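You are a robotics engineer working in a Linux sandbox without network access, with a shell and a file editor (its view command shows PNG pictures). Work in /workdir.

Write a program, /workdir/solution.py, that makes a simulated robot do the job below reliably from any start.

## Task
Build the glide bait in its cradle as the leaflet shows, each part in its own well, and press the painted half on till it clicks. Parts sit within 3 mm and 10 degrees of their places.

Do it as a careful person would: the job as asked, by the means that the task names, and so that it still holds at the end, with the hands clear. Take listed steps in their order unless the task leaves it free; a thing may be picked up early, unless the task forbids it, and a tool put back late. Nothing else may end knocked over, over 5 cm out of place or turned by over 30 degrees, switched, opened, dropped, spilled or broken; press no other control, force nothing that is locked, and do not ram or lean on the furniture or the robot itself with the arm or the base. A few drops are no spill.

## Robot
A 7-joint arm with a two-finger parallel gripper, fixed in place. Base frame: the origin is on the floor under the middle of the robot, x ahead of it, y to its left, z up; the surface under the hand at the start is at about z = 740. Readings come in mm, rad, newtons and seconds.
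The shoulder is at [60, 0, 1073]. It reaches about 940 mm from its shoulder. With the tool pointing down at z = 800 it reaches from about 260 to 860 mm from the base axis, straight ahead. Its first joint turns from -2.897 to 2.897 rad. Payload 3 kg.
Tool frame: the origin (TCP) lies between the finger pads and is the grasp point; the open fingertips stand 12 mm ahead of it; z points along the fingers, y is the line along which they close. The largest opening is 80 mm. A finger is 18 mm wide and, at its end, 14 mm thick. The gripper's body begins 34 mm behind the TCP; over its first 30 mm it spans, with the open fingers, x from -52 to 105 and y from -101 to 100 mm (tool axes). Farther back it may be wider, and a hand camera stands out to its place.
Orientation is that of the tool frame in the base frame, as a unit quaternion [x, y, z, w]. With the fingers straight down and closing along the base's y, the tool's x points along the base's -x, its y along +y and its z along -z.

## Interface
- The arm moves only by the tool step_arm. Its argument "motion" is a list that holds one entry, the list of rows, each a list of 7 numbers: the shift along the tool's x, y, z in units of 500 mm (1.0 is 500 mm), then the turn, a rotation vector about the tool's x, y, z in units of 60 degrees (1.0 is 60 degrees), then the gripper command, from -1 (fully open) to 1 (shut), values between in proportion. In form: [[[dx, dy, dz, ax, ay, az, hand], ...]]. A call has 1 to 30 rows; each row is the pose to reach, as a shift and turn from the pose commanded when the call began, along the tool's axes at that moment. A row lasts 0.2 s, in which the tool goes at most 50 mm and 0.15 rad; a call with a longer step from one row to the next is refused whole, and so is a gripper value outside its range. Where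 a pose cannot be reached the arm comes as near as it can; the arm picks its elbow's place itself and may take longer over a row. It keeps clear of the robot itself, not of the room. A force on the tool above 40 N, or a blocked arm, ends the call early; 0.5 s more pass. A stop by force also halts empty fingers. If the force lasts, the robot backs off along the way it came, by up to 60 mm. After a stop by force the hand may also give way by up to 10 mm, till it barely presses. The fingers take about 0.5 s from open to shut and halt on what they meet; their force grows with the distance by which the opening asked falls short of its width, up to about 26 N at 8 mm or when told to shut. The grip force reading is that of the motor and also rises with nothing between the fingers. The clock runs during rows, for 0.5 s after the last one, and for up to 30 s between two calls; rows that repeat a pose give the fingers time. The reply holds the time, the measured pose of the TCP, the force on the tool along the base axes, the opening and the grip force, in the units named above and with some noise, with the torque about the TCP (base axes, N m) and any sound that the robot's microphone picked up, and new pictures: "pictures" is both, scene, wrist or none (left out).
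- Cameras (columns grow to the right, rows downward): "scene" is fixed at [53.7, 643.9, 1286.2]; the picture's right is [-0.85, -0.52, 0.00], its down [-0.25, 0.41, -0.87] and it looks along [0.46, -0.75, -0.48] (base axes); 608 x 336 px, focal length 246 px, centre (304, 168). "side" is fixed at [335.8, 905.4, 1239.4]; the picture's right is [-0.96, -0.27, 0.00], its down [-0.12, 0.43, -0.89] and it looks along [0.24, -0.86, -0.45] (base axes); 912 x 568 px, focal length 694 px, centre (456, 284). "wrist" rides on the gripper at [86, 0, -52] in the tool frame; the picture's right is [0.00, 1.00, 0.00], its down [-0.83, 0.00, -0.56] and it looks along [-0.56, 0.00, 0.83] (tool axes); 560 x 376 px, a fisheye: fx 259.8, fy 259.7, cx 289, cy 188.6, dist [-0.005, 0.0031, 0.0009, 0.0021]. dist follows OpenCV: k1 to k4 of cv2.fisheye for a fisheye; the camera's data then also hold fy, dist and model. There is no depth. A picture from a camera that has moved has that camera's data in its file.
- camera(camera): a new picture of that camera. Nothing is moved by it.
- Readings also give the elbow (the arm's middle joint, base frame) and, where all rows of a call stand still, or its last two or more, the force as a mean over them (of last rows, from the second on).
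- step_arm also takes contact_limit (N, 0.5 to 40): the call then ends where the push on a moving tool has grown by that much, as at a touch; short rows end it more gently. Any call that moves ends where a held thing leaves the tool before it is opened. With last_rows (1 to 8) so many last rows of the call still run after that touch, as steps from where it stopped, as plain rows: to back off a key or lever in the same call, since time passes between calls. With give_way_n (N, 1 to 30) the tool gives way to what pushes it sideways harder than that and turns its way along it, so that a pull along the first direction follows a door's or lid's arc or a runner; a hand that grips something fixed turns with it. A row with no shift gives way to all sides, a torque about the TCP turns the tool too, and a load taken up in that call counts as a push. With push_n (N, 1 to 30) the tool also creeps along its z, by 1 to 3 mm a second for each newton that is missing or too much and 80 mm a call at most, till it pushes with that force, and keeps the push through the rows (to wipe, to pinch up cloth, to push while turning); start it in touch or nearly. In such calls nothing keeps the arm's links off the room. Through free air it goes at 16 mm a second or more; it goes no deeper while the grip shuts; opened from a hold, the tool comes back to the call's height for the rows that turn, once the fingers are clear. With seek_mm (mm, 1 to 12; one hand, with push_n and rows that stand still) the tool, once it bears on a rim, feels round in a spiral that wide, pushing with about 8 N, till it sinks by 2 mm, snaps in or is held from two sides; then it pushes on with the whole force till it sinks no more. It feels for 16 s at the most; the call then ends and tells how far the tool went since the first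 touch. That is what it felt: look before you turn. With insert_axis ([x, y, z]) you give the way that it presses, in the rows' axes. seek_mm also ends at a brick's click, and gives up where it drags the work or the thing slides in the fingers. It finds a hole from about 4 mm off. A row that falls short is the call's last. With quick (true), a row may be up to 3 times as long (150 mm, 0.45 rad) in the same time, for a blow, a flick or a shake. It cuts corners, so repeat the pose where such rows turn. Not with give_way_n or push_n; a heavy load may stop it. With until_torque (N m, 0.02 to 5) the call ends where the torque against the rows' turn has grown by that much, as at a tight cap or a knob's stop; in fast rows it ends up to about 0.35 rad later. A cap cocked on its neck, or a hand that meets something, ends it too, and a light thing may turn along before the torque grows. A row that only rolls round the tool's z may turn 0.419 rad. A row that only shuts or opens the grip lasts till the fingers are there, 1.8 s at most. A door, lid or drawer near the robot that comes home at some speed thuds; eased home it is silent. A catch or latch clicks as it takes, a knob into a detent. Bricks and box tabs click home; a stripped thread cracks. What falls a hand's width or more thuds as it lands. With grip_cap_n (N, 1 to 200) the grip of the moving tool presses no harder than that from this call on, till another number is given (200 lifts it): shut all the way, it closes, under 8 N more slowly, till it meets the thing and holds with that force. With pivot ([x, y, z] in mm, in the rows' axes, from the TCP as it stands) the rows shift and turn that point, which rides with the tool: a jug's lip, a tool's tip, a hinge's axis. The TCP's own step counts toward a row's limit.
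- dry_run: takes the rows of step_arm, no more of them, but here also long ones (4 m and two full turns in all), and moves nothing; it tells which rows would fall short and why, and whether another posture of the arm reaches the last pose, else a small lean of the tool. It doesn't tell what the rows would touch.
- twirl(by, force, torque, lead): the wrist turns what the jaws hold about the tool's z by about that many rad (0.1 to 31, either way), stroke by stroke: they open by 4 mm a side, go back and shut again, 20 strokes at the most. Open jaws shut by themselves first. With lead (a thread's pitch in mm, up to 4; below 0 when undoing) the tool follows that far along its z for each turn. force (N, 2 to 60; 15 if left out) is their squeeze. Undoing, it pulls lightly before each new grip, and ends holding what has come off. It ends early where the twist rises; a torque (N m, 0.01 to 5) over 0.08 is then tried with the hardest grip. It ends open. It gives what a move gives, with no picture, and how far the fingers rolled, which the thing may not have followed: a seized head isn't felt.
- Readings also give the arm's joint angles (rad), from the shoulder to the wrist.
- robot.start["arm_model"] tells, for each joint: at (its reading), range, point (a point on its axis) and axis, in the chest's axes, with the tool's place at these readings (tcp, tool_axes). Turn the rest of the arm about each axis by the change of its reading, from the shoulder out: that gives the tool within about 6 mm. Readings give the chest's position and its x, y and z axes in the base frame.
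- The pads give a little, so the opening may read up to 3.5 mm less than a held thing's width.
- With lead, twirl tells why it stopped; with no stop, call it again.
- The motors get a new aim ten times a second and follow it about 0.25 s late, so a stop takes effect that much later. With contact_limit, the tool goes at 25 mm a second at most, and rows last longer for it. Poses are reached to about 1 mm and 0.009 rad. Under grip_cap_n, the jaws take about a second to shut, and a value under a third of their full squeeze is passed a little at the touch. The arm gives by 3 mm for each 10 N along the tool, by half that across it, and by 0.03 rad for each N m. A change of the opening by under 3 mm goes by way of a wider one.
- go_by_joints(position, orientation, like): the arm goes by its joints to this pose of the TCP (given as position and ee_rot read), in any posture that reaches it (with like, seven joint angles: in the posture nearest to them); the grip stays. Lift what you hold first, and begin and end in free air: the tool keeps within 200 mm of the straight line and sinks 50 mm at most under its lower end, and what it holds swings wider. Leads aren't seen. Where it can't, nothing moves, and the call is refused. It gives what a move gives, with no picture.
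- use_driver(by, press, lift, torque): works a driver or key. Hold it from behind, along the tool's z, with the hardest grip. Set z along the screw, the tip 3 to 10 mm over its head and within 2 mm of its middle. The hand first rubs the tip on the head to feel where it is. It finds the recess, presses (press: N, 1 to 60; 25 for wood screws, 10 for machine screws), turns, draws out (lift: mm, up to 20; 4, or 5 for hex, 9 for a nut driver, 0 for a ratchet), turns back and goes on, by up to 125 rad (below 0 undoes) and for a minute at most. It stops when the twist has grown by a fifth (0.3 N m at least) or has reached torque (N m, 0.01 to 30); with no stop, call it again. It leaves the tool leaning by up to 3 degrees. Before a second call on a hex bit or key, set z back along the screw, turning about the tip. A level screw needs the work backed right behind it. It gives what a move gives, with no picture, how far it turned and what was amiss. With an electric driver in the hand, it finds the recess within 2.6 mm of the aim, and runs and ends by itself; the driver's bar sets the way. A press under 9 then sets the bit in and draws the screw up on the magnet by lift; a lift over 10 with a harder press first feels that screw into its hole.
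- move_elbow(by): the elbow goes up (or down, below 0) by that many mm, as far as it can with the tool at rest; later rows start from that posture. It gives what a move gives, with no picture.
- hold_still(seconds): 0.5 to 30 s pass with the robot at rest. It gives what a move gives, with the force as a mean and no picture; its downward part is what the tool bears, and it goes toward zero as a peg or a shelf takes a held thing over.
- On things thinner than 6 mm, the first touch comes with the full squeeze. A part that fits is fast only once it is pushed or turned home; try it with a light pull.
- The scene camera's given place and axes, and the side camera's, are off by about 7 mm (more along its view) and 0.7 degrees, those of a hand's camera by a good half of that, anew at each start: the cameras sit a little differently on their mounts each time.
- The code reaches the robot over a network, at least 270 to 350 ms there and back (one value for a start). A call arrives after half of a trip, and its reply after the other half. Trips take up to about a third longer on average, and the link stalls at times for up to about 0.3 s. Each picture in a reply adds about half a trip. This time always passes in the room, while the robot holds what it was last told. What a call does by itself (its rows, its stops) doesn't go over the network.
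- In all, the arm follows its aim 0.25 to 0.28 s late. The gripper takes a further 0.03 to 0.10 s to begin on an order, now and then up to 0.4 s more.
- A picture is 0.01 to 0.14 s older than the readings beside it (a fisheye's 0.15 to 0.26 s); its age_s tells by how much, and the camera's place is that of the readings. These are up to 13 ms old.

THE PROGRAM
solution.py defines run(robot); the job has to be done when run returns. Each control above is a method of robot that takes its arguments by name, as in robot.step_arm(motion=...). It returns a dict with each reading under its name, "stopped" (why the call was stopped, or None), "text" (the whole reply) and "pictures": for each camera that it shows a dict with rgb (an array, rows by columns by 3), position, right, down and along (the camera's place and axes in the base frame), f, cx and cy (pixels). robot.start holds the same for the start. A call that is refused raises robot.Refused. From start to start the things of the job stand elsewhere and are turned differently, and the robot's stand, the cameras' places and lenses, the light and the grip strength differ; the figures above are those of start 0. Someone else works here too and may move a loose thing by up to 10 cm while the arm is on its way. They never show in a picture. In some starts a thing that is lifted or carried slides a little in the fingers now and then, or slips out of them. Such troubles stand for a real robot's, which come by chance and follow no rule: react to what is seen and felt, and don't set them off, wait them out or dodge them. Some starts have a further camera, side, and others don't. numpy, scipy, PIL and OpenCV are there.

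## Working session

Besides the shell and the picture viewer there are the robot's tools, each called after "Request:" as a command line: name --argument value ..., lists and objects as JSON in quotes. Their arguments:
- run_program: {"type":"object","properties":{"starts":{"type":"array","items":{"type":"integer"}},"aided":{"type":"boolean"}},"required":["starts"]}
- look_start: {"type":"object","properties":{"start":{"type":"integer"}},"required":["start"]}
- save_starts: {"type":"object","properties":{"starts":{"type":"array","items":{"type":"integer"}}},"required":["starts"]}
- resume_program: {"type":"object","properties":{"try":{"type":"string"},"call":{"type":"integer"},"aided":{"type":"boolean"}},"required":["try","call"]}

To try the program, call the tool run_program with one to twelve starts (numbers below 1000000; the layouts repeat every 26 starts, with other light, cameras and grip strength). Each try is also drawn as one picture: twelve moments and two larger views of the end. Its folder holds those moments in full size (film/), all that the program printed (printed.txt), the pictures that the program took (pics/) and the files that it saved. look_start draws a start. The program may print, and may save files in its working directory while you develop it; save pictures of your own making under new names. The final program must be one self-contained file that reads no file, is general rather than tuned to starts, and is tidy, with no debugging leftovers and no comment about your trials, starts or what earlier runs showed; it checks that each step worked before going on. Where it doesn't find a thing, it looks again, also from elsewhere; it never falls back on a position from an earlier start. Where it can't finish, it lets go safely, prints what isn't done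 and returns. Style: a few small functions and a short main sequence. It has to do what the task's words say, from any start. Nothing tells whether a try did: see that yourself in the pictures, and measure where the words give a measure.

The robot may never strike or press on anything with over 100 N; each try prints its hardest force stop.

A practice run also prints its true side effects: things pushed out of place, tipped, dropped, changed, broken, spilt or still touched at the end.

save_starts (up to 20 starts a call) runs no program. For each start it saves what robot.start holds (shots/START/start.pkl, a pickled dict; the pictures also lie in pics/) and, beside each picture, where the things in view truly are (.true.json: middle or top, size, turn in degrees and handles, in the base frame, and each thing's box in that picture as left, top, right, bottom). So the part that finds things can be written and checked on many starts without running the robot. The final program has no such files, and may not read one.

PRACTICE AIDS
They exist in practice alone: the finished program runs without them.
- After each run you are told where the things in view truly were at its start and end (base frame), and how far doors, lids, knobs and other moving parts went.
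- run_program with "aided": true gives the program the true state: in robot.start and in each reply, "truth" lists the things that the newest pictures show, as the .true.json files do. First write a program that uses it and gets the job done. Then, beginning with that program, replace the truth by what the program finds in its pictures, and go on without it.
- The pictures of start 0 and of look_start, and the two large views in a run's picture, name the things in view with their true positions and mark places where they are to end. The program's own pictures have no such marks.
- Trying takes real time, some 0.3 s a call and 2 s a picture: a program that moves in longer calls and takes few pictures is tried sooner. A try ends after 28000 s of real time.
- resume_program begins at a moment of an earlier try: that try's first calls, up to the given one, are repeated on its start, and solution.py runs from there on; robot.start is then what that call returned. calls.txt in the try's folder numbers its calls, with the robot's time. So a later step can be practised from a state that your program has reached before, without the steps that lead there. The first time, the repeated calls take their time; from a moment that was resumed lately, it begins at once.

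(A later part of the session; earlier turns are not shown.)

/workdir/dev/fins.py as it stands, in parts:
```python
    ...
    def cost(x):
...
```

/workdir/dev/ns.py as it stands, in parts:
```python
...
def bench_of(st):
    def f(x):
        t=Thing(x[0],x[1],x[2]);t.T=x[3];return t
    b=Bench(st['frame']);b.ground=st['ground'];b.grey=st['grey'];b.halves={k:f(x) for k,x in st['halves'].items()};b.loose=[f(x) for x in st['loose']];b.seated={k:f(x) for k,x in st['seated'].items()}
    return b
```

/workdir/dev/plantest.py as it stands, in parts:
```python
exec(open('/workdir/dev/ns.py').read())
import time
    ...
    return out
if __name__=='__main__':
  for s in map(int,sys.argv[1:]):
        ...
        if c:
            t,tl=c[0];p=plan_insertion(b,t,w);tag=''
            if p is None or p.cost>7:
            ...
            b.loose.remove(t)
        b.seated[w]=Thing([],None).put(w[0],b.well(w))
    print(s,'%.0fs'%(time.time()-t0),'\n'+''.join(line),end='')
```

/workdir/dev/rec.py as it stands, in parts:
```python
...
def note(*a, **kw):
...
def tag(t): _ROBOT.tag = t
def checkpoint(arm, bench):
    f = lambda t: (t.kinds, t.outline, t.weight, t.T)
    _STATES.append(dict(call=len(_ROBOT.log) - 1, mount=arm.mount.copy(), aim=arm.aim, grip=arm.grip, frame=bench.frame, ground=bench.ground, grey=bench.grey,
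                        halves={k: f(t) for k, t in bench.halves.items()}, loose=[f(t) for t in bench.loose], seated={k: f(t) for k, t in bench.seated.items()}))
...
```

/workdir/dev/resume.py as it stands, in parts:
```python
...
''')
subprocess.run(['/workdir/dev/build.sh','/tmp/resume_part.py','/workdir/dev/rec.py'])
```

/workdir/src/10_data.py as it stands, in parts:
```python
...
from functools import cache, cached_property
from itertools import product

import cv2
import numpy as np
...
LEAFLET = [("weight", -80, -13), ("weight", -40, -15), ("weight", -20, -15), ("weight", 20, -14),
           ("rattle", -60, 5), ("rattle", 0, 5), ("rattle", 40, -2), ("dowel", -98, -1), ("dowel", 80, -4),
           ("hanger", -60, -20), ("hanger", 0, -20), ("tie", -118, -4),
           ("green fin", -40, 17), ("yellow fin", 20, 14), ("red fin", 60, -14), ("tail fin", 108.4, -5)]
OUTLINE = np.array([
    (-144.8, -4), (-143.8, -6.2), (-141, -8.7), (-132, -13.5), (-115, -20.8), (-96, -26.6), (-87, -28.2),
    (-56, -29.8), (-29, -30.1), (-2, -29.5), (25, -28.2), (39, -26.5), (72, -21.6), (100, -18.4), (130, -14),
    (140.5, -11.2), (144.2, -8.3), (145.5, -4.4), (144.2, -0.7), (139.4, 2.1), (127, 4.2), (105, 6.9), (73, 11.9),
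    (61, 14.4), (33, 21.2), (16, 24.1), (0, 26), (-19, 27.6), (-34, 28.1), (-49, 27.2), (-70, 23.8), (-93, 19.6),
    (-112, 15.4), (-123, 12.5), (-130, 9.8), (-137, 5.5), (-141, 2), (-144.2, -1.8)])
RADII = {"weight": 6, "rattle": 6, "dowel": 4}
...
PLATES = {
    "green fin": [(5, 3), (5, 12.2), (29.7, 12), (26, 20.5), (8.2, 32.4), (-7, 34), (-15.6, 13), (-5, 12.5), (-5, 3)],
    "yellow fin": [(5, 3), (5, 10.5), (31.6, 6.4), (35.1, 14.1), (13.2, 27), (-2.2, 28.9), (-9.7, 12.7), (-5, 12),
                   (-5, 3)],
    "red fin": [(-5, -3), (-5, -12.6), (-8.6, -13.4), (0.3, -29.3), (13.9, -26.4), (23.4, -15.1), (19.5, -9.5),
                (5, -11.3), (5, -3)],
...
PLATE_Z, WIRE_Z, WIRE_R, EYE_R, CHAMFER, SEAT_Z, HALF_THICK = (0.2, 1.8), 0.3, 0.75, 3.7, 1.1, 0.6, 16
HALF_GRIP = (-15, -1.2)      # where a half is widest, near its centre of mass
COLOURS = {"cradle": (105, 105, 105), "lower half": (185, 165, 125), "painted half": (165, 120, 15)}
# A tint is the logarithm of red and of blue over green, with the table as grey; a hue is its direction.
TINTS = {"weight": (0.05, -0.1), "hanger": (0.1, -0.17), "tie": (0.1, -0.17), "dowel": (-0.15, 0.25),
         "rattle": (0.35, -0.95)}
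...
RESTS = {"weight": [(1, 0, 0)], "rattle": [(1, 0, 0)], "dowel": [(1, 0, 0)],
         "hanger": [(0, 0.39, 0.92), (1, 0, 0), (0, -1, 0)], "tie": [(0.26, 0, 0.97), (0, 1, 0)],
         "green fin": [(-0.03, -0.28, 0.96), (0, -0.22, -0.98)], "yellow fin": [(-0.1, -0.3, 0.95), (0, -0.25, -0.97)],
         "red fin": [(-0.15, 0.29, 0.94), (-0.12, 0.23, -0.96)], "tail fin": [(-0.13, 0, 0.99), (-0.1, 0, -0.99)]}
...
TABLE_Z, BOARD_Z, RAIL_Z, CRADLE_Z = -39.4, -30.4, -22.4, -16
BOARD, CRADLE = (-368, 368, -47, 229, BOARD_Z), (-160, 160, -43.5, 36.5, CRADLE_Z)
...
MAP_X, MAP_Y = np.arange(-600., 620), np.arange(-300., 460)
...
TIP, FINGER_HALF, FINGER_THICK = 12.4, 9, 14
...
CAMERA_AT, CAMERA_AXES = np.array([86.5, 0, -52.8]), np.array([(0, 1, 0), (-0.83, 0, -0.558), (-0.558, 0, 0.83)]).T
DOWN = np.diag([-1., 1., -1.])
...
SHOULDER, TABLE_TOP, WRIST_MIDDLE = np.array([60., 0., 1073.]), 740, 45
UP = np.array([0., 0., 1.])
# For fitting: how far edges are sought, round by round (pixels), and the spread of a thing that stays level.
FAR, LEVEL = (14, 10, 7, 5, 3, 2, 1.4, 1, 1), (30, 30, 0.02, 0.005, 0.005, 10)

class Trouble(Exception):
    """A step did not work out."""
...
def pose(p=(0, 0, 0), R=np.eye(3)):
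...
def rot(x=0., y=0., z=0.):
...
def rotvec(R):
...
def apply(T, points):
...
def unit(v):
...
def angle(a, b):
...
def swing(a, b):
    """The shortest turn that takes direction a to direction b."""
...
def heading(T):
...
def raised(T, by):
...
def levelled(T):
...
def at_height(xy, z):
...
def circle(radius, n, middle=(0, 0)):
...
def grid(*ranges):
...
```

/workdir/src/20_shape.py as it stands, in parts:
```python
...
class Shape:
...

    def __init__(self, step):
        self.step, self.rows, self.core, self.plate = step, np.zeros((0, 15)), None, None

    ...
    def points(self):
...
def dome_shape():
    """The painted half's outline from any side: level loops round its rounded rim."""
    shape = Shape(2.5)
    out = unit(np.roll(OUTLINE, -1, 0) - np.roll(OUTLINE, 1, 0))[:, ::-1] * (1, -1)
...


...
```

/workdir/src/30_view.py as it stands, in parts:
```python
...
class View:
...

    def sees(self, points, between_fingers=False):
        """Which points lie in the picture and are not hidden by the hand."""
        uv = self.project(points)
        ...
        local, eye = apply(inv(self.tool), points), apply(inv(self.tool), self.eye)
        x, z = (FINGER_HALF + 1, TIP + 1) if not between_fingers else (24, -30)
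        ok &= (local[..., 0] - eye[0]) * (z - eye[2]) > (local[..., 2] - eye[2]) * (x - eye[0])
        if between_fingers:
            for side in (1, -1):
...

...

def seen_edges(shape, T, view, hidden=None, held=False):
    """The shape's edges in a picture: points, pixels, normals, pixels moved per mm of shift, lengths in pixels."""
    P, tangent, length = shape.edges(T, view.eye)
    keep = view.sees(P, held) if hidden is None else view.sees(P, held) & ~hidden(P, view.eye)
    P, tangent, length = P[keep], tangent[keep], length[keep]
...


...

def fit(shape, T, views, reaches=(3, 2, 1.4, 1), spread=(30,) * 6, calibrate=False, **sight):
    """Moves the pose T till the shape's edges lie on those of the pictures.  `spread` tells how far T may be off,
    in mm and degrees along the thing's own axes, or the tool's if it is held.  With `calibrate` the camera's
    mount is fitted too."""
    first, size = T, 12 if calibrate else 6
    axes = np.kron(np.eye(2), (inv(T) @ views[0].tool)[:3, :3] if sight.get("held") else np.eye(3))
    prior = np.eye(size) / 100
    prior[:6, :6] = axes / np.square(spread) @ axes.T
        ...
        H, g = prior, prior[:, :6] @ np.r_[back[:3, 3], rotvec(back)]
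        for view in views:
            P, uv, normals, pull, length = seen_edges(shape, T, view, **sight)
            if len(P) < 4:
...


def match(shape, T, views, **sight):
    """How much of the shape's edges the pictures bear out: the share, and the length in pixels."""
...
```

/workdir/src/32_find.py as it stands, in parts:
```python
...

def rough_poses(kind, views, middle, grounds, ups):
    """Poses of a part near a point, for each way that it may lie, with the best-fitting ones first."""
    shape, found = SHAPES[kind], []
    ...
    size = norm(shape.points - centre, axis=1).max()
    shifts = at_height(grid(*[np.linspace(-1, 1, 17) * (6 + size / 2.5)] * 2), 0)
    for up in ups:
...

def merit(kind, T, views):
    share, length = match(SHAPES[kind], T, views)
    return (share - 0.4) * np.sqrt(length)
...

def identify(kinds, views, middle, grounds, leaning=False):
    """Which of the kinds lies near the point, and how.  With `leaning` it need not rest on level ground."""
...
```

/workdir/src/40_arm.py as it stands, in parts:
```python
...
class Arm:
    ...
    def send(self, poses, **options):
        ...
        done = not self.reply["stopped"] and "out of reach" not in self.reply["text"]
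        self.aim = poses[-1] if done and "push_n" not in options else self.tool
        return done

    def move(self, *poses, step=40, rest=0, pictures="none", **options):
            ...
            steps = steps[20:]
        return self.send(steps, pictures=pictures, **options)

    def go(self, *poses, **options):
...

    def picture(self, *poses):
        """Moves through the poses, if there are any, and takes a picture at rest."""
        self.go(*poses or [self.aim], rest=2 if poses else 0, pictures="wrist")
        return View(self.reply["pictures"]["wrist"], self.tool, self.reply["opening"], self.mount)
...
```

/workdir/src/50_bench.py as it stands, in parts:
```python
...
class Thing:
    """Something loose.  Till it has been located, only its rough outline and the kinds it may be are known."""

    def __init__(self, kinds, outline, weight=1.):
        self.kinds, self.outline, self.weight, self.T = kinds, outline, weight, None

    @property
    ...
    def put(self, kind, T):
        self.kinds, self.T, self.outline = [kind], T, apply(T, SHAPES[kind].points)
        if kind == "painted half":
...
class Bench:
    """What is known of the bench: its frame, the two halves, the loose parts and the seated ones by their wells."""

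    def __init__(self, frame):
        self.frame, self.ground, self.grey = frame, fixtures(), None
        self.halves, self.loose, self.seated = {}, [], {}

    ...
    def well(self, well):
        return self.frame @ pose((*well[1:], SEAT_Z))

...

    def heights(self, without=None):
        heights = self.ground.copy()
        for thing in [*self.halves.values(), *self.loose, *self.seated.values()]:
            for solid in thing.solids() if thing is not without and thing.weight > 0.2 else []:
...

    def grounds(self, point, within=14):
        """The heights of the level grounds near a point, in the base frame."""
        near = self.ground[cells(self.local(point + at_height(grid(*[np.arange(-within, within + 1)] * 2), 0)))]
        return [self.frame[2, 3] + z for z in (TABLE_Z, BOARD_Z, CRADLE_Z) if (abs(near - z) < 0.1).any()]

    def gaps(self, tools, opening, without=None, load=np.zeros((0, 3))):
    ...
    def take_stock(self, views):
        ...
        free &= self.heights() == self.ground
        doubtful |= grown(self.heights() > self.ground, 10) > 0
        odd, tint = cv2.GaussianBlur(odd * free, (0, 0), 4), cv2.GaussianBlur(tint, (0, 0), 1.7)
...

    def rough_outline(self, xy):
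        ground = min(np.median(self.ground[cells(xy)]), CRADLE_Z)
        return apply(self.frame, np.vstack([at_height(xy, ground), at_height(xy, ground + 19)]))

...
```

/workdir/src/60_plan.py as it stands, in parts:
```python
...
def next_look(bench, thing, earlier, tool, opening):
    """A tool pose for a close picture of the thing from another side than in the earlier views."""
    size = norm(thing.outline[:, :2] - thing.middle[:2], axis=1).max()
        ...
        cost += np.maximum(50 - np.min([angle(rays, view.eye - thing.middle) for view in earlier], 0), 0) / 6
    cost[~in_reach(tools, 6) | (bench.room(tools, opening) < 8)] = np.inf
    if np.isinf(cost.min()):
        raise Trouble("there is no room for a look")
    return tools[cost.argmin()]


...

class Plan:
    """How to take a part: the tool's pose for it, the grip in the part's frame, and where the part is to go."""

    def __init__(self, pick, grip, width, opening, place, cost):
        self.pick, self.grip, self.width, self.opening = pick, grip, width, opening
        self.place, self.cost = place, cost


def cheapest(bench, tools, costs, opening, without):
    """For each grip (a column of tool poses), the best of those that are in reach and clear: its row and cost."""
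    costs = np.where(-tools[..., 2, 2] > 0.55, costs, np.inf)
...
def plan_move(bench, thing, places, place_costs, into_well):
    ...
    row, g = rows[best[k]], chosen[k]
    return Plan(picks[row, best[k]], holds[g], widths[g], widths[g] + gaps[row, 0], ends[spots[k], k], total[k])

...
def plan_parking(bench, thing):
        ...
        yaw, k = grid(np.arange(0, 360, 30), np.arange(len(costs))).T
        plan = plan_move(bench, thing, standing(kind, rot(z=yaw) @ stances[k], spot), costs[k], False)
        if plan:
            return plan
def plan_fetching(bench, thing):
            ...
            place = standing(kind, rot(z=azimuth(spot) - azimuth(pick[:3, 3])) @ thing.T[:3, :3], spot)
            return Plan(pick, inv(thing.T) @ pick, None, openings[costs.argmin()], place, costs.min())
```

View /tmp/a.png

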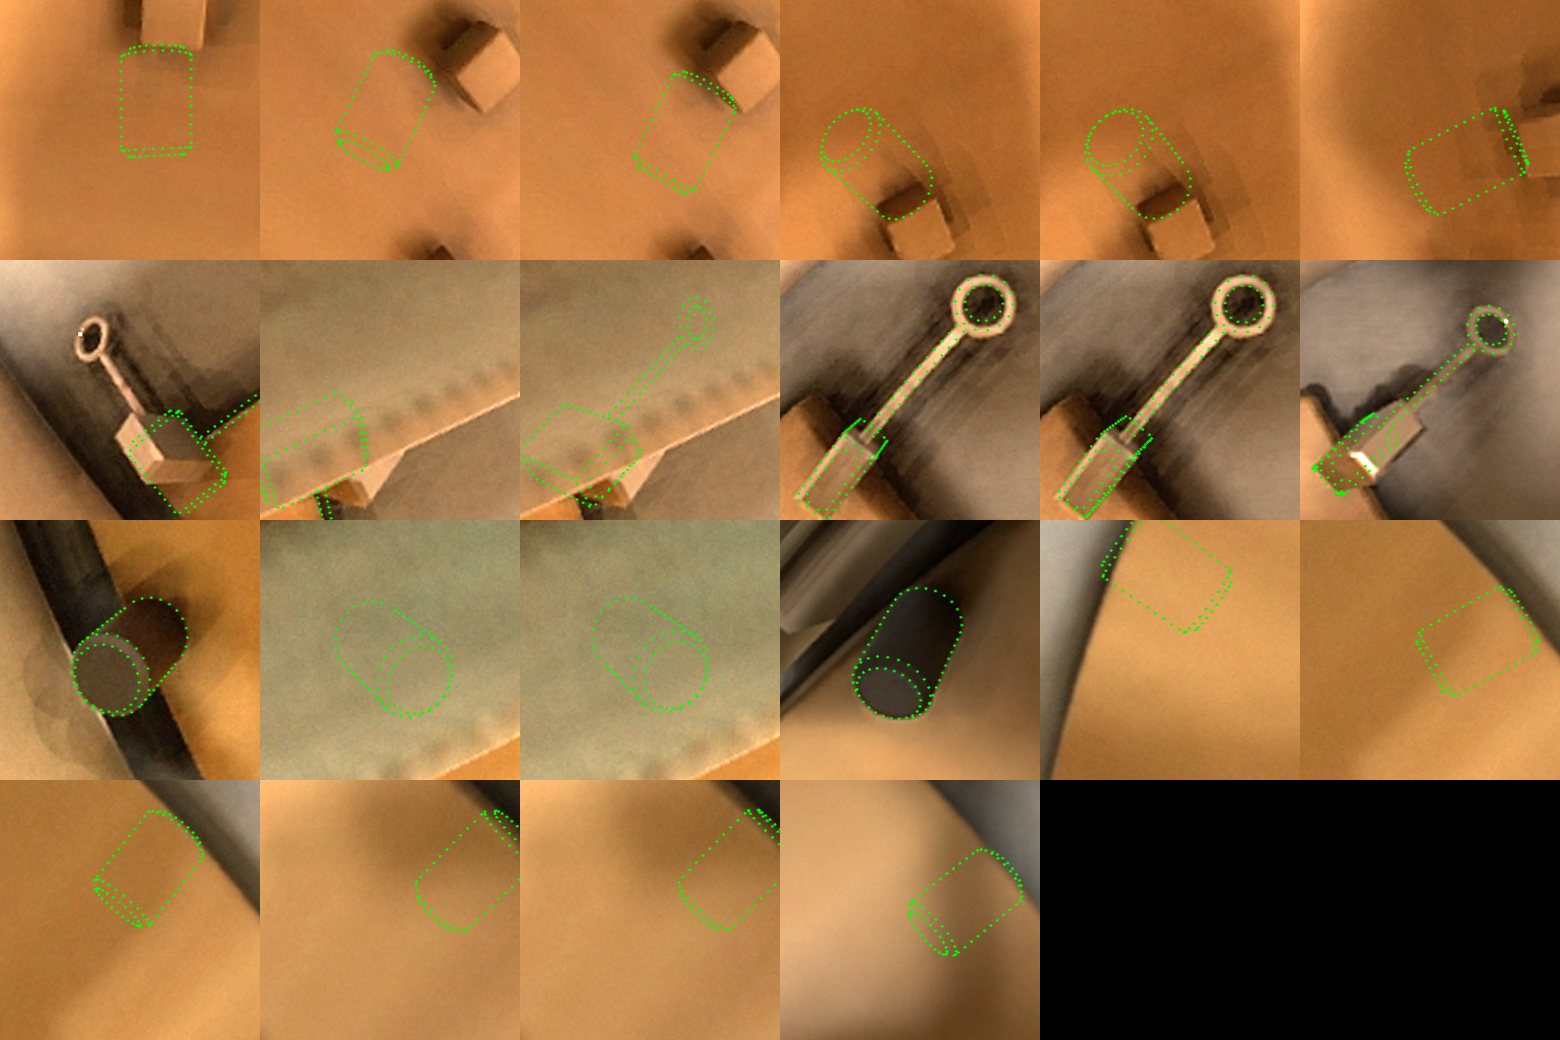

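```bash
cd /workdir && python3 - <<'E'
def sub(p,a,b,n=1):
    s=open(p).read(); assert a in s,(p,a); open(p,'w').write(s.replace(a,b) if n==0 else s.replace(a,b,n))
p='src/30_view.py'
sub(p,'''def seen_edges(shape, T, view, hidden=None, held=False):''','''def seen_edges(shape, T, view, between=False):''')
sub(p,'''    keep = view.sees(P, held) if hidden is None else view.sees(P, held) & ~hidden(P, view.eye)''','''    keep = view.sees(P, between)''')
sub(p,'''    def sees(self, points, between_fingers=False):
        """Which points lie in the picture and are not hidden by the hand."""''','''    def sees(self, points, between=False):
        """Which points lie in the picture, ahead of the fingers or, if asked for, between and beside them."""''')
sub(p,"if not between_fingers else (24, -30)","if not between else (24, -30)")
sub(p,"if between_fingers:","if between:")
sub(p,'''def fit(shape, T, views, reaches=(3, 2, 1.4, 1), spread=(30,) * 6, calibrate=False, **sight):
    """Moves the pose T till the shape's edges lie on those of the pictures.  `spread` tells how far T may be off,
    in mm and degrees along the thing's own axes, or the tool's if it is held.  With `calibrate` the camera's
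    mount is fitted too."""
    first, size = T, 12 if calibrate else 6
    axes = np.kron(np.eye(2), (inv(T) @ views[0].tool)[:3, :3] if sight.get("held") else np.eye(3))
''','''def fit(shape, T, views, reaches, spread, axes=np.eye(3), calibrate=False, between=False):
    """Moves the pose T till the shape's edges lie on those of the pictures.  `spread` tells how far T may be off,
    in mm and degrees along the given axes of the thing's frame.  With `calibrate` the camera's mount is fitted too."""
    first, size, axes = T, 12 if calibrate else 6, np.kron(np.eye(2), axes)
''')
sub(p,'''        for view in views:
            P, uv, normals, pull, length = seen_edges(shape, T, view, **sight)''','''        for view in (view.plain if shape.painted else view for view in views):
            P, uv, normals, pull, length = seen_edges(shape, T, view, between)''')
sub(p,"def match(shape, T, views, **sight):","def match(shape, T, views, between=False):")
sub(p,'''    for view in views:
        _, uv, normals, _, length = seen_edges(shape, T, view, **sight)''','''    for view in (view.plain if shape.painted else view for view in views):
        _, uv, normals, _, length = seen_edges(shape, T, view, between)''')
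p='src/20_shape.py'
sub(p,'''    def __init__(self, step):
        self.step, self.rows, self.core, self.plate = step, np.zeros((0, 15)), None, None''','''    def __init__(self, step, painted=False):
        self.step, self.painted, self.rows, self.core, self.plate = step, painted, np.zeros((0, 15)), None, None''')
sub(p,'''rounded rim."""
    shape = Shape(2.5)''','''rounded rim."""
    shape = Shape(2.5, painted=True)''')
p='src/10_data.py'
sub(p,"FAR, LEVEL = (14, 10, 7, 5, 3, 2, 1.4, 1, 1), (30, 30, 0.02, 0.005, 0.005, 10)","FAR, NEAR, LEVEL = (14, 10, 7, 5, 3, 2, 1.4, 1, 1), (3, 2, 1.4, 1), (30, 30, 0.02, 0.005, 0.005, 10)")
p='src/32_find.py'
sub(p,'''def rough_poses(kind, views, middle, grounds, ups):
    """Poses of a part near a point, for each way that it may lie, with the best-fitting ones first."""''','''def rough_poses(kind, views, middle, doubt, grounds, ups):
    """Poses of a part within `doubt` of a point, for each way that it may lie, with the best-fitting ones first."""''')
sub(p,"shifts = at_height(grid(*[np.linspace(-1, 1, 17) * (6 + size / 2.5)] * 2), 0)","shifts = at_height(grid(*[np.linspace(-1, 1, 2 * doubt + 5) * (doubt + size / 2.5)] * 2), 0)")
s=open(p).read();a=s.index('def identify(')
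open(p,'w').write(s[:a]+'''def identify(thing, views, grounds, others, leaning):
    """Which of its kinds the thing is and how it lies, apart from the other parts, whose points are given.
    With `leaning` it need not rest on level ground."""
    found = []
    for kind in thing.kinds:
        ups = [*rest_ups(kind), *(up for up in SPHERE if leaning and (kind in PLATES or up[2] > -0.2))]
        for T in rough_poses(kind, views, thing.middle, thing.doubt, grounds, ups)[:10]:
            found.append((kind, fit(SHAPES[kind], T, views, NEAR, (10, 10, 10, 20, 20, 20))))
    return max(found, key=lambda item: merit(*item, views) - 100 * any(norm(item[1][:3, 3] - p) < 6 for p in others))
''')
p='src/40_arm.py'
sub(p,'''        self.aim = poses[-1] if done and "push_n" not in options else self.tool
''','''        if "on the row's line" in self.reply["text"]:
            line = unit((poses[-1] - self.aim)[:3, 3])
            self.aim = pose(line * (line @ (self.tool - self.aim)[:3, 3])) @ self.aim
        else:
            self.aim = poses[-1] if done else self.tool
''')
sub(p,'''        return self.send(steps, pictures=pictures, **options)
''','''        done = self.send(steps, pictures=pictures, **options)
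        if rest and norm((self.tool - self.aim)[:3, 3]) > 3:
            note("resync", (self.tool - self.aim)[:3, 3])  #dev
            self.aim = self.tool
        return done
''')
sub(p,'''    def picture(self, *poses):''','''    def picture(self, *poses, step=40):''')
sub(p,'''self.go(*poses or [self.aim], rest=2 if poses else 0, pictures="wrist")''','''self.go(*poses, step=step, rest=2, pictures="wrist")''')
sub(p,'''"""Moves through the poses, if there are any, and takes a picture at rest."""''','''"""Moves through the poses and takes a picture at rest."""''')
p='src/50_bench.py'
sub(p,'''    def __init__(self, kinds, outline, weight=1.):
        self.kinds, self.outline, self.weight, self.T = kinds, outline, weight, None
''','''    def __init__(self, kinds, outline, weight=1., doubt=6):
        self.kinds, self.outline, self.weight, self.doubt, self.T = kinds, outline, weight, doubt, None
''')
sub(p,"self.kinds, self.T, self.outline = [kind], T, apply(T, SHAPES[kind].points)","self.kinds, self.T, self.outline, self.doubt = [kind], T, apply(T, SHAPES[kind].points), 6")
sub(p,'''    """Something loose.  Till it has been located, only its rough outline and the kinds it may be are known."""''','''    """Something loose.  Till it has been located, only the kinds it may be, its rough outline, how much it stands
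    out (weight) and how far off it may lie (doubt) are known."""''')
sub(p,'''    """What is known of the bench: its frame, the two halves, the loose parts and the seated ones by their wells."""

    def __init__(self, frame):
        self.frame, self.ground, self.grey = frame, fixtures(), None
''','''    """What is known of the bench: its frame, the halves, the loose parts and the seated ones by their wells.
    `face` is the bait's frame, which has some play in the cradle; `give` is how far the hand may nudge the leaflet
    and the bins back."""

    def __init__(self, frame):
        self.frame, self.face, self.ground, self.grey, self.give = frame, frame, fixtures(), None, 0
''')
sub(p,"return self.frame @ pose((*well[1:], SEAT_Z))","return self.face @ pose((*well[1:], SEAT_Z))")
sub(p,'''    def heights(self, without=None):
        heights = self.ground.copy()
''','''    def follow(self, views):
        """Follows the bait's play in the cradle.  Tells whether the pictures show it there."""
        shape = face_shape([well for well in LEAFLET if well not in self.seated])
        T = fit(shape, self.face, views, (5, *NEAR), (1, 1, 0.02, 0.005, 0.005, 0.4))
        note("face", (inv(self.frame) @ T)[:3, 3], heading(inv(self.frame) @ T), match(shape, T, views))  #dev
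        if match(shape, T, views)[0] < 0.45:
            return False
        self.face = T
        self.put_half("lower half", T)
        for well, thing in self.seated.items():
            thing.put(well[0], self.well(well))
        return True

    def heights(self, without=None):
        behind = (MAP_Y > BOARD[3] + 1)[:, None]
        heights = np.where(behind, np.minimum(self.ground, np.roll(self.ground, self.give, 0)), self.ground)
''')
sub(p,'''    def grounds(self, point, within=14):
        """The heights of the level grounds near a point, in the base frame."""
        near = self.ground[cells(self.local(point + at_height(grid(*[np.arange(-within, within + 1)] * 2), 0)))]
        return [self.frame[2, 3] + z for z in (TABLE_Z, BOARD_Z, CRADLE_Z) if (abs(near - z) < 0.1).any()]
''','''    def grounds(self, thing):
        """The heights of the level grounds near a thing, in the base frame."""
        around = at_height(grid(*[np.arange(-thing.doubt - 8, thing.doubt + 9)] * 2), 0)
        near = self.heights(thing)[cells(self.local(thing.middle + around))]
        levels = [z for z in (TABLE_Z, BOARD_Z, CRADLE_Z, 0) if (abs(near - z) < 0.5).sum() > 40]
        return self.frame[2, 3] + np.array(levels or [np.median(near)])
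''')
sub(p,"doubtful |= grown(self.heights() > self.ground, 10) > 0","doubtful |= grown(self.heights() > self.ground, 16) > 0")
p='src/60_plan.py'
sub(p,'''    """A tool pose for a close picture of the thing from another side than in the earlier views."""''','''    """A tool pose for a close, open view of the thing from another side than in the earlier ones, or None."""''')
sub(p,'''    cost[~in_reach(tools, 6) | (bench.room(tools, opening) < 8)] = np.inf
    if np.isinf(cost.min()):
        raise Trouble("there is no room for a look")
    return tools[cost.argmin()]
''','''    sights = bench.local(thing.middle + unit(rays)[:, None] * np.arange(18, 110, 4)[:, None])
    cost += 6 * (sights[..., 2] < grown(bench.ground, 9)[cells(sights)]).any(1)
    cost += 12 * (sights[..., 2] < bench.ground[cells(sights)]).any(1)
    cost[~in_reach(tools, 6) | (bench.room(tools, opening) < 8)] = np.inf
    return tools[cost.argmin()] if np.isfinite(cost.min()) else None
''')
sub(p,'''        plan = plan_move(bench, thing, standing(kind, rot(z=yaw) @ stances[k], spot), costs[k], False)
''','''        R = rot(z=yaw) @ stances[k]
        astray = angle(R[:, :, 0], bench.face[:3, 0]) / 90 * (kind not in RADII)
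        plan = plan_move(bench, thing, standing(kind, R, spot), costs[k] + astray, False)
''')
sub(p,'''    """How to take a part: the tool's pose for it, the grip in the part's frame, and where the part is to go."""

    def __init__(self, pick, grip, width, opening, place, cost):
        self.pick, self.grip, self.width, self.opening = pick, grip, width, opening
        self.place, self.cost = place, cost
''','''    """How to take a part: the tool's pose for it, the grip in the part's frame, and where the part is to go."""
    pick: np.ndarray
    grip: np.ndarray
    width: float
    opening: float
    place: np.ndarray
    into_well: bool
    cost: float
''')
sub(p,"class Plan:","class Plan(NamedTuple):")
sub(p,"ends[spots[k], k], total[k])","ends[spots[k], k], into_well, total[k])")
sub(p,"openings[costs.argmin()], place, costs.min())","openings[costs.argmin()], place, False, costs.min())")
open(p,'a').write('''def plan_step(bench, thing, well):
    """What to do with a part next: take it to its well, or first to the table where it can be held better."""
    for bench.give in (0, 8, 16, 24):
        plan = plan_insertion(bench, thing, well)
        if not plan or plan.cost > 7 and thing.weight < 2:
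            plan = plan_parking(bench, thing) or plan_fetching(bench, thing) or plan
        if plan:
            break
    note("give", bench.give) if bench.give else 0  #dev
    bench.give = 0
    return plan


''')
sub('src/10_data.py',"from itertools import product\n","from itertools import product\nfrom typing import NamedTuple\n")
E
git init -q 2>/dev/null; mkdir -p dev/old; mv src/70_job.py dev/old/70_job_v1.py
cat > src/70_look.py <<'E'
# ------------------------------------------------------------------------------------------------- looking
def way(arm, bench, end, **carried):
    return route(bench, arm.aim, end, arm.reply["opening"], **carried)


def overview(arm, bench, name):
    """The rough pose of the cradle or of a half, from high above."""
    tag("overview")  #dev
    for turn in (22, -8, 52):
        tool = pose(SHOULDER * (1, 1, 0) + rot(z=turn) @ (516, 0, 1020), rot(z=turn) @ DOWN)
        view = arm.picture(*way(arm, bench, tool) if bench else [tool])
        T, likely = spot(name, view, TABLE_TOP + (33 if name == "lower half" else 23))
        note("spot", name, T[:3, 3], heading(T), likely)  #dev
        if likely > 0.5:
            return T
    raise Trouble(f"the {name} is not to be seen")


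def look_over(arm, bench, T, count):
    """Pictures of a large thing from poses that differ as much as can be."""
    along, yaw, pitch, right = grid([-75, 0, 75], np.linspace(-1, 1, 9) * (30 + 10 * count), [-12, 0, 28], [-20, 20]).T
    R = rot(z=azimuth(T[:3, 3]) + WRIST_MIDDLE + yaw) @ rot(y=pitch) @ DOWN
    tools = aimed(apply(T, along[:, None] * (1, 0, 0)), R, 165, right, 12)
    tools = tools[in_reach(tools, 10) & (bench.room(tools, 80) > 15)]
    if not len(tools):
        raise Trouble("there is no room for a look")
    q, chosen = to_turns(tools) / (100, 100, 100, 25, 25, 80), [awkwardness(tools).argmin()]
    while len(chosen) < count:
        chosen.append(norm(q[:, None] - q[chosen], axis=2).min(1).argmax())
    return [arm.picture(*way(arm, bench, tools[k])) for k in sorted(chosen, key=lambda k: q[k, 5])]


def locate_large(arm, bench, name, T=None, calibrate=False):
    """The exact pose of the cradle or of a half, which is expected at T, if that is given.  The painted half's
    outline tells little about its tilt, so a level pose on one of the grounds is preferred for it."""
    shape, mount = SHAPES[name], arm.mount.copy()
    for _ in range(3):
        T = overview(arm, bench, name) if T is None else T
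        tag("cal" if calibrate else name)  #dev
        views, found = look_over(arm, bench, T, 8 if calibrate else 3), []
        starts = [(T, (30, 30, 10, 2, 2, 10), 0)]
        starts += [(pose(at_height(T[:2, 3], bench.frame[2, 3] + z), rot(z=heading(T))), LEVEL, 0.1)
                   for z in (TABLE_Z, BOARD_Z, RAIL_Z, LID_Z, 9 + SEAT_Z) if shape.painted]
        for (start, spread, credit), flip in product(starts, (0, 180)):
            arm.mount[:] = mount
            T = fit(shape, start @ pose(R=rot(z=flip)), views, FAR, spread, calibrate=calibrate)
            found.append((match(shape, T, views)[0] + credit, T, arm.mount.copy()))
        share, T, arm.mount[:] = max(found, key=lambda item: item[0])
        note("located", name, bench.local(T[:3, 3]), rotvec(inv(bench.frame) @ T), [f[0] for f in found])  #dev
        if share > 0.72:
            return T
        T, arm.mount[:] = None, mount
    raise Trouble(f"the {name} could not be located")


def get_bearings(arm):
    """Finds the bench and the lower half, and calibrates the camera on the way."""
    frame = raised(overview(arm, None, "cradle"), -CRADLE_Z)
    bench = Bench(frame if apply(inv(frame), SHOULDER)[1] < 0 else frame @ pose(R=rot(z=180)))
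    bench.put_half("lower half", locate_large(arm, bench, "lower half", calibrate=True))
    note("mount", arm.mount[:3, 3] - CAMERA_AT @ CAMERA_AXES, rotvec(arm.mount))  #dev
    bench.frame = bench.face = levelled(locate_large(arm, bench, "cradle", bench.frame))
    return bench


def survey(arm, bench, shift=0):
    """Goes over the whole bench and lists the loose parts."""
    views = []
    tag("survey")  #dev
    for k, x in enumerate((-390, -220, 50, 230, 410)):
        for y in (-190, -70, 50, 170)[::(-1) ** (k + 1)]:
            tool = bench.frame @ pose((x + shift, y + 86 - shift, TABLE_Z + 147), rot(z=90) @ DOWN)
            while not in_reach(tool, 8) and norm(tool[:2, 3]) > 500:
                tool[:2, 3] -= 10 * unit(tool[:2, 3] - SHOULDER[:2])
            views.append(arm.picture(*way(arm, bench, tool)))
    bench.take_stock(views)
    note("stock", [(t.kinds[0][:3], *bench.local(t.middle)[:2].round().astype(int).tolist(), round(float(t.weight), 2)) for t in bench.loose if t.weight > 0.17])  #dev


def locate(arm, bench, thing):
    """Finds out what the thing is and how it lies.  Returns the pictures of it, or None if nothing is there."""
    views = []
    others = [other.T[:3, 3] for other in (*bench.loose, *bench.seated.values())
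              if other.T is not None and other is not thing]
    tag("locate")  #dev
    while len(views) < 4 and (tool := next_look(bench, thing, views, arm.aim, arm.reply["opening"])) is not None:
        views.append(arm.picture(*way(arm, bench, tool)))
        if len(views) < 2:
            continue
        kind, T = identify(thing, views, bench.grounds(thing), others, leaning=len(views) > 2)
        share, tint = match(SHAPES[kind], T, views)[0], tint_at(T[:3, 3], views, bench.grey)
        if RADII.get(kind) == 6:
            kind = min(("weight", "rattle"), key=lambda kind: norm(tint - TINTS[kind]))
        note("see", thing.kinds, thing.weight, kind, bench.local(T[:3, 3]), "up", T[2, :3], share, tint, T=T, kind=kind)  #dev
        if share > (0.6 if len(views) == 2 else 0.52) and norm(tint - TINTS.get(kind, tint)) < 0.65:
            thing.put(kind, rested(kind, T)).weight = max(thing.weight, 0.3)
            bench.loose = [other for other in bench.loose if other.T is not None or not thing.covers(other.middle)]
            return views
        if share < (0.33 if thing.weight > 0.2 else 0.5):
            break
    bench.loose.remove(thing)


def find(arm, bench, kind):
    """A loose part of the kind, located, and the pictures of it.  Fainter marks are looked at only after new
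    surveys."""
    for least, shift in ((0.2, 25), (0.08, -20), (0, None)):
        for thing in sorted(bench.loose, key=lambda thing: -thing.weight):
            if kind in thing.kinds and thing.weight > least and thing in bench.loose:
                views = locate(arm, bench, thing)
                if views and thing.kinds == [kind]:
                    return thing, views
        if shift is not None:
            survey(arm, bench, shift)
    raise Trouble(f"no {kind} is to be found")


def seat_height(bench, well, views):
    """How far the middle of the part in a well stands above its place; infinite if it is not seen there."""
    shape, place = SHAPES[well[0]], bench.well(well)
    middle = (shape.points.max(0) + shape.points.min(0)) / 2
    tipped = pose(middle) @ pose(R=rot(*7 * unit(np.cross(UP, middle)))) @ pose(-middle)
    starts = [raised(place, z) for z in (0, 3, 6, 9)] + [place @ tipped] * (well[0] in PLATES)
    found = [fit(shape, T, views, NEAR[1:], (0.3, 0.3, 3, 2, 2, 2), between=True) for T in starts]
    T = max(found, key=lambda T: match(shape, T, views, True)[0])
    note("seat", well[0], apply(inv(place) @ T, middle) - middle, rotvec(inv(place) @ T), match(shape, T, views, True), T=T, kind=well[0])  #dev
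    return apply(inv(place) @ T, middle)[2] - middle[2] if match(shape, T, views, True)[0] > 0.45 else np.inf


def look_at(arm, bench, thing, count):
    """Close pictures of a thing from different sides."""
    views = []
    tag("look at")  #dev
    for _ in range(count):
        tool = next_look(bench, thing, views, arm.aim, arm.reply["opening"])
        views += [] if tool is None else [arm.picture(*way(arm, bench, tool))]
    return views


def in_hand(kind, held, view):
    """The held thing's pose in the tool's frame: as before, unless the picture shows that it has slid."""
    shape, T = SHAPES[kind], view.tool @ held
    starts = [view.tool @ pose((x, 0, z)) @ held for x, z in grid([0, -3, 3, -6, 6, -9, 9], [0, -3, 3])]
    found = [fit(shape, start, [view], NEAR, (2, 0.2, 1, 0.5, 5, 0.5), held[:3, :3].T, between=True) for start in starts]
    best = max(found, key=lambda T: merit(kind, T, [view], True))
    slide = norm(apply(best, shape.points) - apply(T, shape.points), axis=1).max()
    gain = match(shape, best, [view], True)[0] - match(shape, found[0] if slide > 4 else T, [view], True)[0]
    note("in hand", (inv(view.tool) @ best - held)[:3, 3], held[:3, :3] @ rotvec(inv(T) @ best), slide, match(shape, T, [view], True)[0], match(shape, best, [view], True)[0], view.opening, T=best, T0=T, kind=kind)  #dev
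    gain = match(shape, best, [view], True)[0] - match(shape, T, [view], True)[0]
    return inv(view.tool) @ best if slide > 2.5 and gain > 0.2 else held


E
sed -i '/found\[0\] if slide > 4/d' src/70_look.py
cat > src/80_handle.py <<'E'
# ------------------------------------------------------------------------------------------------- handling
def drawn_back(tool, by=25):
    return tool @ pose((0, 0, -by))


def close_on(arm, tool, width):
    """Brings the open fingers to the pose, shuts them and checks that they hold something of that width."""
    arm.move(tool, step=4, contact_limit=6)
    note("approach", bool(arm.reply["stopped"]), apply(inv(arm.tool), tool[:3, 3]), arm.reply["ft_force"])  #dev
    if norm((arm.tool - tool)[:3, 3]) > 3:
        raise Trouble("the fingers met something on their way")
    arm.fingers(0)
    note("closed", arm.reply["opening"], width, arm.reply["ft_force"])  #dev
    if not arm.holds(width):
        raise Trouble("the fingers did not close on it as planned")


def take(arm, bench, thing, plan, views):
    """Picks a part up.  Returns its pose in the tool's frame."""
    shape = SHAPES[thing.kinds[0]]
    arm.fingers(plan.opening)
    tag("hover")  #dev
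    view = arm.picture(*way(arm, bench, drawn_back(plan.pick)))
    T = fit(shape, thing.T, views + [view], NEAR[2:], (2, 2, 2, 3, 3, 3), between=True)
    note("hover", T[:3, 3] - thing.T[:3, 3], match(shape, T, [view], True), T=T, kind=thing.kinds[0])  #dev
    if match(shape, T, [view], True)[0] < 0.25:
        raise Trouble("it is not where it was")
    tool = pose((T - thing.T)[:3, 3]) @ plan.pick
    close_on(arm, tool, plan.width)
    held = pose(apply(inv(arm.tool), tool[:3, 3]) * (1, 0, 1)) @ inv(plan.grip)
    arm.go(drawn_back(raised(arm.aim, 14), 8), step=10)
    return held


def carry(arm, bench, thing, place, held):
    """Brings the held thing to a pose.  Returns how it sits in the fingers there, and a picture."""
    load = apply(held, SHAPES[thing.kinds[0]].points[::3])
    tag("carry")  #dev
    view = arm.picture(*way(arm, bench, place @ inv(held), without=thing, load=load), step=30)
    if not arm.holds(None):
        raise Trouble("it slipped out of the fingers")
    return in_hand(thing.kinds[0], held, view), view


def lower(arm, tool, limit):
    """Lowers the tool to a pose, or till it meets that force.  Returns how far short it stays."""
    arm.move(raised(tool, -0.5), step=2.5, contact_limit=limit)
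    note("lowered", (arm.tool - tool)[:3, 3], arm.reply["ft_force"], bool(arm.reply["stopped"]))  #dev
    return (arm.tool - tool)[2, 3]


def feel_in(arm, tool):
    """Feels round for the hole under the held thing.  Returns how far short of its pose the tool stays."""
    arm.send([arm.aim] * 3, push_n=9, seek_mm=4, insert_axis=(-arm.aim[2, :3]).tolist())
    note("felt", (arm.tool - tool)[:3, 3], arm.reply["stopped"])  #dev
    return (arm.tool - tool)[2, 3]


def set_in(arm, bench, thing, seat, held):
    """Lowers the held thing into its seat, a pose in the bait's frame; where it meets a rim, it looks again and
    at last feels for the way.  Tells whether it is in, and how it sits in the fingers."""
    for attempt in range(4):
        held, view = carry(arm, bench, thing, raised(bench.face @ seat, 17), held)
        if thing in bench.loose:
            bench.follow([view])
        tool = bench.face @ seat @ inv(held)
        arm.go(raised(tool, 14))
        if lower(arm, tool, 6) < 3.3 or attempt > 1 and feel_in(arm, tool) < 3.3:
            return True, held
    arm.go(raised(arm.aim, 20), step=10)
    return False, held


def let_go(arm, by):
    """Opens the fingers by so much and draws them back.  Returns a picture from there."""
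    arm.fingers(min(arm.reply["opening"] + by, 80))
    tag("let go")  #dev
    return arm.picture(drawn_back(arm.aim), step=10)


def put_down(arm, bench, thing, place, held):
    """Sets the held thing down on the bench."""
    held, _ = carry(arm, bench, thing, raised(place, 12), held)
    lower(arm, raised(place @ inv(held), -4), 2.5)
    thing.put(thing.kinds[0], arm.tool @ held).weight = 2
    let_go(arm, 14)


def press(arm, bench, point, force, rows):
    """Presses with the shut fingertips on a point of the bait's frame.  Returns the height at which they end."""
    tools = bench.face @ pose(np.add(point, TIP * UP), rot(z=np.array([90, 270])) @ DOWN)
    tool = tools[awkwardness(tools).argmin()]
    arm.go(*way(arm, bench, raised(tool, 18)))
    arm.fingers(0)
    lower(arm, raised(tool, -2), 3)
    arm.send([arm.aim] * rows, push_n=force)
    height = apply(inv(bench.face), arm.tool[:3, 3])[2] - TIP
    note("pressed", point, height, arm.reply["ft_force"], arm.reply["text"].splitlines()[-2:], list(arm.reply)[-4:])  #dev
    arm.go(raised(arm.aim, 35), rest=2)
    return height


def back_off(arm):
    """Lets go of what may be left between the fingers and rises."""
    arm.fingers(min(max(arm.reply["opening"] + 6, arm.grip), 80))
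    arm.move(drawn_back(raised(arm.aim, 30), 20), step=15, rest=2)


# ------------------------------------------------------------------------------------------------- the parts
def sits(arm, bench, well, views):
    """Makes sure that a part sits in its well, and presses it down if it stands high.  If it does not sit, it is
    listed as loose again."""
    thing = bench.seated[well]
    for attempt in range(4):
        bench.follow(views)
        height = seat_height(bench, well, views)
        if height < 2:
            return True
        if attempt and height > 7.5 or attempt == 3:
            break
        if attempt:
            press(arm, bench, (*well[1:], 9 + SEAT_Z), 6, 5)
        views = look_at(arm, bench, thing, 2)
    del bench.seated[well]
    bench.mislay(well[0], thing.T[:3, 3])
    return False


def move_part(arm, bench, thing, views, well):
    """Takes a part to its well, or to the table if it cannot be held for that.  Tells whether it is in the well."""
    plan = plan_step(bench, thing, well)
    if not plan:
        thing.weight = 0.21
        raise Trouble("the fingers have no room")
    note("plan", well, "insert" if plan.into_well else "park", plan.cost, plan.width, plan.opening, "lean", angle(plan.pick[:3, 2], -UP), angle((plan.place @ plan.grip)[:3, 2], -UP), "grip", plan.grip[:3, 3])  #dev
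    held, place = take(arm, bench, thing, plan, views), plan.place
    if plan.into_well:
        done, held = set_in(arm, bench, thing, inv(bench.face) @ place, held)
        if done:
            view = let_go(arm, 5)
            bench.loose.remove(thing)
            bench.seated[well] = thing.put(well[0], bench.well(well))
            return sits(arm, bench, well, [view])
        place = standing(well[0], place[:3, :3], free_spot(bench, thing))
    put_down(arm, bench, thing, place, held)
    return False


def fill(arm, bench, well):
    """Gets a part into the well.  After a mishap it looks for the part under the hand, then everywhere."""
    for _ in range(8):
        thing, views = find(arm, bench, well[0])
        try:
            if move_part(arm, bench, thing, views, well):
                return
        except Trouble as trouble:
            print(f"{well[0]}: {trouble}")
            note("TROUBLE", well[0], trouble)  #dev
            if arm.grip == 0 and thing in bench.loose:
                bench.loose.remove(thing)
                thing = bench.mislay(well[0], arm.tool[:3, 3])
            back_off(arm)
            if thing in bench.loose and not locate(arm, bench, thing):
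                survey(arm, bench)
    raise Trouble(f"a {well[0]} is not in its well")


def fill_all(arm, bench):
    """Fills the wells in the leaflet's order and goes over them all once more."""
    for _ in range(3):
        for well in LEAFLET:
            if well not in bench.seated:
                checkpoint(arm, bench)  #dev
                fill(arm, bench, well)
        checkpoint(arm, bench)  #dev
        tag("check")  #dev
        views = look_over(arm, bench, bench.face, 4)
        if not bench.follow(views):
            raise Trouble("the lower half has left the cradle")
        if all([seat_height(bench, well, views) < 2 or sits(arm, bench, well, views) for well in LEAFLET]):
            return
    raise Trouble("not all parts sit in their wells")


E
cat > src/90_halves.py <<'E'
# ------------------------------------------------------------------------------------------------- the halves
def half_grip(bench, name):
    """The tool's pose in the frame of a half: low on the lower half, the tips just under the painted half's rim."""
    choices = pose((*HALF_GRIP, 1 if name == "lower half" else TIP - 1.5), rot(z=np.array([0, 180])) @ DOWN)
    return choices[(awkwardness(bench.halves[name].T @ choices) + awkwardness(bench.face @ choices)).argmin()]


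def move_half(arm, bench, name, height):
    """Takes a half by its edges and lowers it to that height over the bait's place, or else puts it back.
    Tells whether it got there."""
    half, grip = bench.halves[name], half_grip(bench, name)
    top = max(bench.face[2, 3], half.T[2, 3]) + height + 26
    arm.fingers(74)
    tag("half hover")  #dev
    view = arm.picture(*way(arm, bench, drawn_back(half.T @ grip, 35)))
    note("half hover", match(SHAPES[name], half.T, [view]))  #dev
    if match(SHAPES[name], half.T, [view])[0] < 0.5:
        raise Trouble("it is not where it was")
    close_on(arm, half.T @ grip, 58)
    held = inv(arm.tool) @ half.T
    held[1, 3] -= apply(held, (*HALF_GRIP, 0))[1]
    over = [raised(T, top - T[2, 3]) for T in (half.T, bench.face)]
    arm.go(*over @ inv(held), step=20)
    done, held = set_in(arm, bench, half, pose(height * UP), held)
    if done:
        let_go(arm, 12)
    else:
        arm.go(*over[::-1] @ inv(held), step=20)
        put_down(arm, bench, half, half.T, held)
    return done


def seat_lower_half(arm, bench):
    for _ in range(5):
        try:
            done = move_half(arm, bench, "lower half", 0)
        except Trouble as trouble:
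            print(f"lower half: {trouble}")
            note("TROUBLE", "lower half", trouble)  #dev
            done = back_off(arm)
        T = locate_large(arm, bench, "lower half", bench.frame if done else None)
        bench.put_half("lower half", T)
        if norm(apply(inv(bench.frame) @ T, at_height(OUTLINE, 0)) - at_height(OUTLINE, 0), axis=1).max() < 4:
            bench.frame = bench.face = levelled(T)
            return
    raise Trouble("the lower half is not in the cradle")


def draw_forward(arm, bench):
    """Draws the painted half away from the leaflet with the fingertips if the hand has no room to grip it there.
    Tells whether it did."""
    half, pulls = bench.halves["painted half"], np.arange(0, 24, 2)
    shifts = pose(-pulls[:, None] * bench.frame[:3, 1])
    _, hand = bench.gaps(shifts @ half.T @ half_grip(bench, "painted half"), 74)
    note("pull", hand)  #dev
    if hand[2] > 0:
        return False
    shift = shifts[np.argmax(np.append(hand[:-1] > 0, True))]
    hook = drawn_back(half.T @ pose((HALF_GRIP[0], 41, 0), rot(z=-3) @ rot(x=12) @ rot(z=90) @ DOWN), TIP)
    arm.fingers(60)
    arm.go(*way(arm, bench, raised(hook, 25)), rest=2)
    if lower(arm, hook, 3) < 3:
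        arm.move(shifts[2] @ shift @ arm.aim, step=4, contact_limit=8)
    arm.go(raised(inv(shifts[1]) @ arm.aim, 30), step=10)
    half.put("painted half", shift @ half.T)
    return True


def press_home(arm, bench):
    """Presses the painted half down in the middle and near both ends.  Tells whether it has clicked and is down."""
    bench.put_half("painted half", raised(bench.face, 4))
    heights = [press(arm, bench, (x, y, HALF_THICK), 30, 15) for x, y in PRESS_POINTS]
    return max(heights) < HALF_THICK + LID_Z + 1.5


def close_bait(arm, bench):
    """Sets the painted half on the pegs and presses it home."""
    for _ in range(8):
        T = locate_large(arm, bench, "painted half", bench.halves["painted half"].T)
        bench.put_half("painted half", T)
        try:
            if draw_forward(arm, bench):
                continue
            if move_half(arm, bench, "painted half", 4.5):
                tag("lid")  #dev
                look_over(arm, bench, bench.face, 2)  #dev
                if press_home(arm, bench):
                    return
                return  #dev
            else:
                fill_all(arm, bench)
        except Trouble as trouble:
            print(f"painted half: {trouble}")
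            note("TROUBLE", "painted half", trouble)  #dev
            back_off(arm)
    raise Trouble("the painted half is not on")


def run(robot):
    arm = Arm(robot)
    try:
        bench = get_bearings(arm)
        seat_lower_half(arm, bench)
        bench.put_half("painted half", locate_large(arm, bench, "painted half"))
        survey(arm, bench)
        fill_all(arm, bench)
        close_bait(arm, bench)
        locate_large(arm, bench, "painted half", bench.face)  #dev
    except Trouble as trouble:
        print("Not done:", trouble)
    back_off(arm)
E
python3 - <<'E'
def sub(p,a,b):
    s=open(p).read(); assert a in s,(p,a); open(p,'w').write(s.replace(a,b,1))
sub('/workdir/src/32_find.py','''def merit(kind, T, views):
    share, length = match(SHAPES[kind], T, views)''','''def merit(kind, T, views, between=False):
    share, length = match(SHAPES[kind], T, views, between)''')
sub('/workdir/src/10_data.py','''near its centre of mass
''','''near its centre of mass
PRESS_POINTS, LID_Z = [(-15, -1), (-85, -3), (60, -4)], 0.6      # on the painted half's flat top; its height when home
''')
sub('/workdir/src/50_bench.py','''    def rough_outline(self, xy):
        ground = min(np.median(self.ground[cells(xy)]), CRADLE_Z)
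''','''    def mislay(self, kind, point):
        """Lists a part as lying somewhere round a point."""
        self.loose.append(Thing([kind], self.rough_outline(circle(20, 8, self.local(point)[:2])), 3, doubt=24))
        return self.loose[-1]

    def rough_outline(self, xy):
        ground = min(np.median(self.ground[cells(xy)]), CRADLE_Z)
''')
sub('/workdir/dev/rec.py',"frame=bench.frame,","frame=bench.frame, face=bench.face,")
sub('/workdir/dev/ns.py',"b=Bench(st['frame']);","b=Bench(st['frame']);b.face=st.get('face',b.frame);")
sub('/workdir/dev/plantest.py',"t,tl=c[0];p=plan_insertion(b,t,w);tag=''",'''t,tl=c[0];xy=b.local(t.middle)[:2];out='';G.clear()
            if next_look(b,t,[],pose([500,0,900],DOWN),30) is None: out+=' NOLOOK'
            for n in range(4):
                p=plan_step(b,t,w)
                if p is None: out+=' FAIL';break
                if n or not p.into_well or p.cost>5 or G: out+=f" | {'ins' if p.into_well else 'park'} {G or ''} c{p.cost:.1f} w{p.width} lean {angle(p.pick[:3,2],-UP):.0f}/{angle((p.place@p.grip)[:3,2],-UP):.0f} res{angle(p.place[:3,2],UP):.0f}"
                G.clear()
                if p.into_well: break
                up=p.place[2,:3];up=(unit(np.array(RESTS[w[0]][0],float)) if w[0] not in RADII else UP) if up[2]>.9 else up;R=swing(p.place[:3,:3]@up,UP)@p.place[:3,:3]
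                t.put(w[0],standing(w[0],R,at_height(p.place[:2,3],740))).weight=2
            if out: line.append(f'   {w[0]} t{tl} {xy}{out}\\n')
            b.loose.remove(t)
        if 0:''')
s=open('/workdir/dev/plantest.py').read();a=s.index("        if 0:");b=s.index("        b.seated[w]")
s=s[:a]+s[b:];s=s.replace("if __name__","G=[]\ndef note(*a,**k): G.append(a[1])\nif __name__")
open('/workdir/dev/plantest.py','w').write(s)
E
dev/build.sh dev/rec.py; (python3 dev/plantest.py 1 6 5 & python3 dev/plantest.py 11 24 16; wait)
```

```text
1549 solution.py
11 49s 
   weight t90 [173. 253.] | park [8] c5.2 wNone lean 20/20 res90 | park  c6.6 w12 lean 50/34 res6 | ins  c0.4 w12 lean 0/0 res0
   green fin t2 [-375.  179.] | park  c5.6 wNone lean 34/34 res2 | ins  c1.9 w12 lean 10/6 res0
24 45s 
   weight t90 [390.  39.] | park  c0.4 w18 lean 0/0 res90 | park  c7.5 w12 lean 50/34 res6 | ins  c0.4 w12 lean 0/0 res0
   rattle t0 [235. 270.] | park [8] c7.5 w12 lean 35/35 res0 | ins  c0.4 w12 lean 0/0 res0
   tie t0 [264. 213.] | park  c4.1 w12 lean 24/24 res0 | ins  c0.7 w6 lean 9/6 res0
16 40s 
   hanger t0 [401. 215.] | park  c2.8 wNone lean 20/20 res0 | ins  c1.3 w6 lean 23/0 res0
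   hanger t23 [180. 209.] | park  c1.6 w12 lean 1/24 res0 | ins  c1.3 w6 lean 15/0 res0
   tie t0 [431.  51.] | park  c0.5 w12 lean 0/0 res0 | ins  c0.7 w6 lean 9/6 res0
   green fin t15 [-190.  215.] | park  c3.4 w12 lean 33/18 res0 | ins  c1.4 w12 lean 10/6 res0
1 68s 
   weight t0 [233. 277.] | ins [24] c6.2 w12 lean 35/35 res0
   yellow fin t18 [-415.  -30.] | ins  c5.2 w12 lean 18/0 res0
6 36s 
   tie t90 [198. 247.] | park [8] c6.3 wNone lean 20/20 res90 | park  c10.8 w12 lean 48/36 res6 | ins  c2.2 w6 lean 9/6 res0
5 40s 
   hanger t0 [463. 218.] | park  c2.9 wNone lean 20/20 res0 | park  c0.8 w12 lean 11/12 res0 | ins  c2.1 w6 lean 0/0 res0
   red fin t41 [-377.  179.] | park  c5.4 w12 lean 6/42 res0 | ins  c1.6 w12 lean 10/12 res0
```

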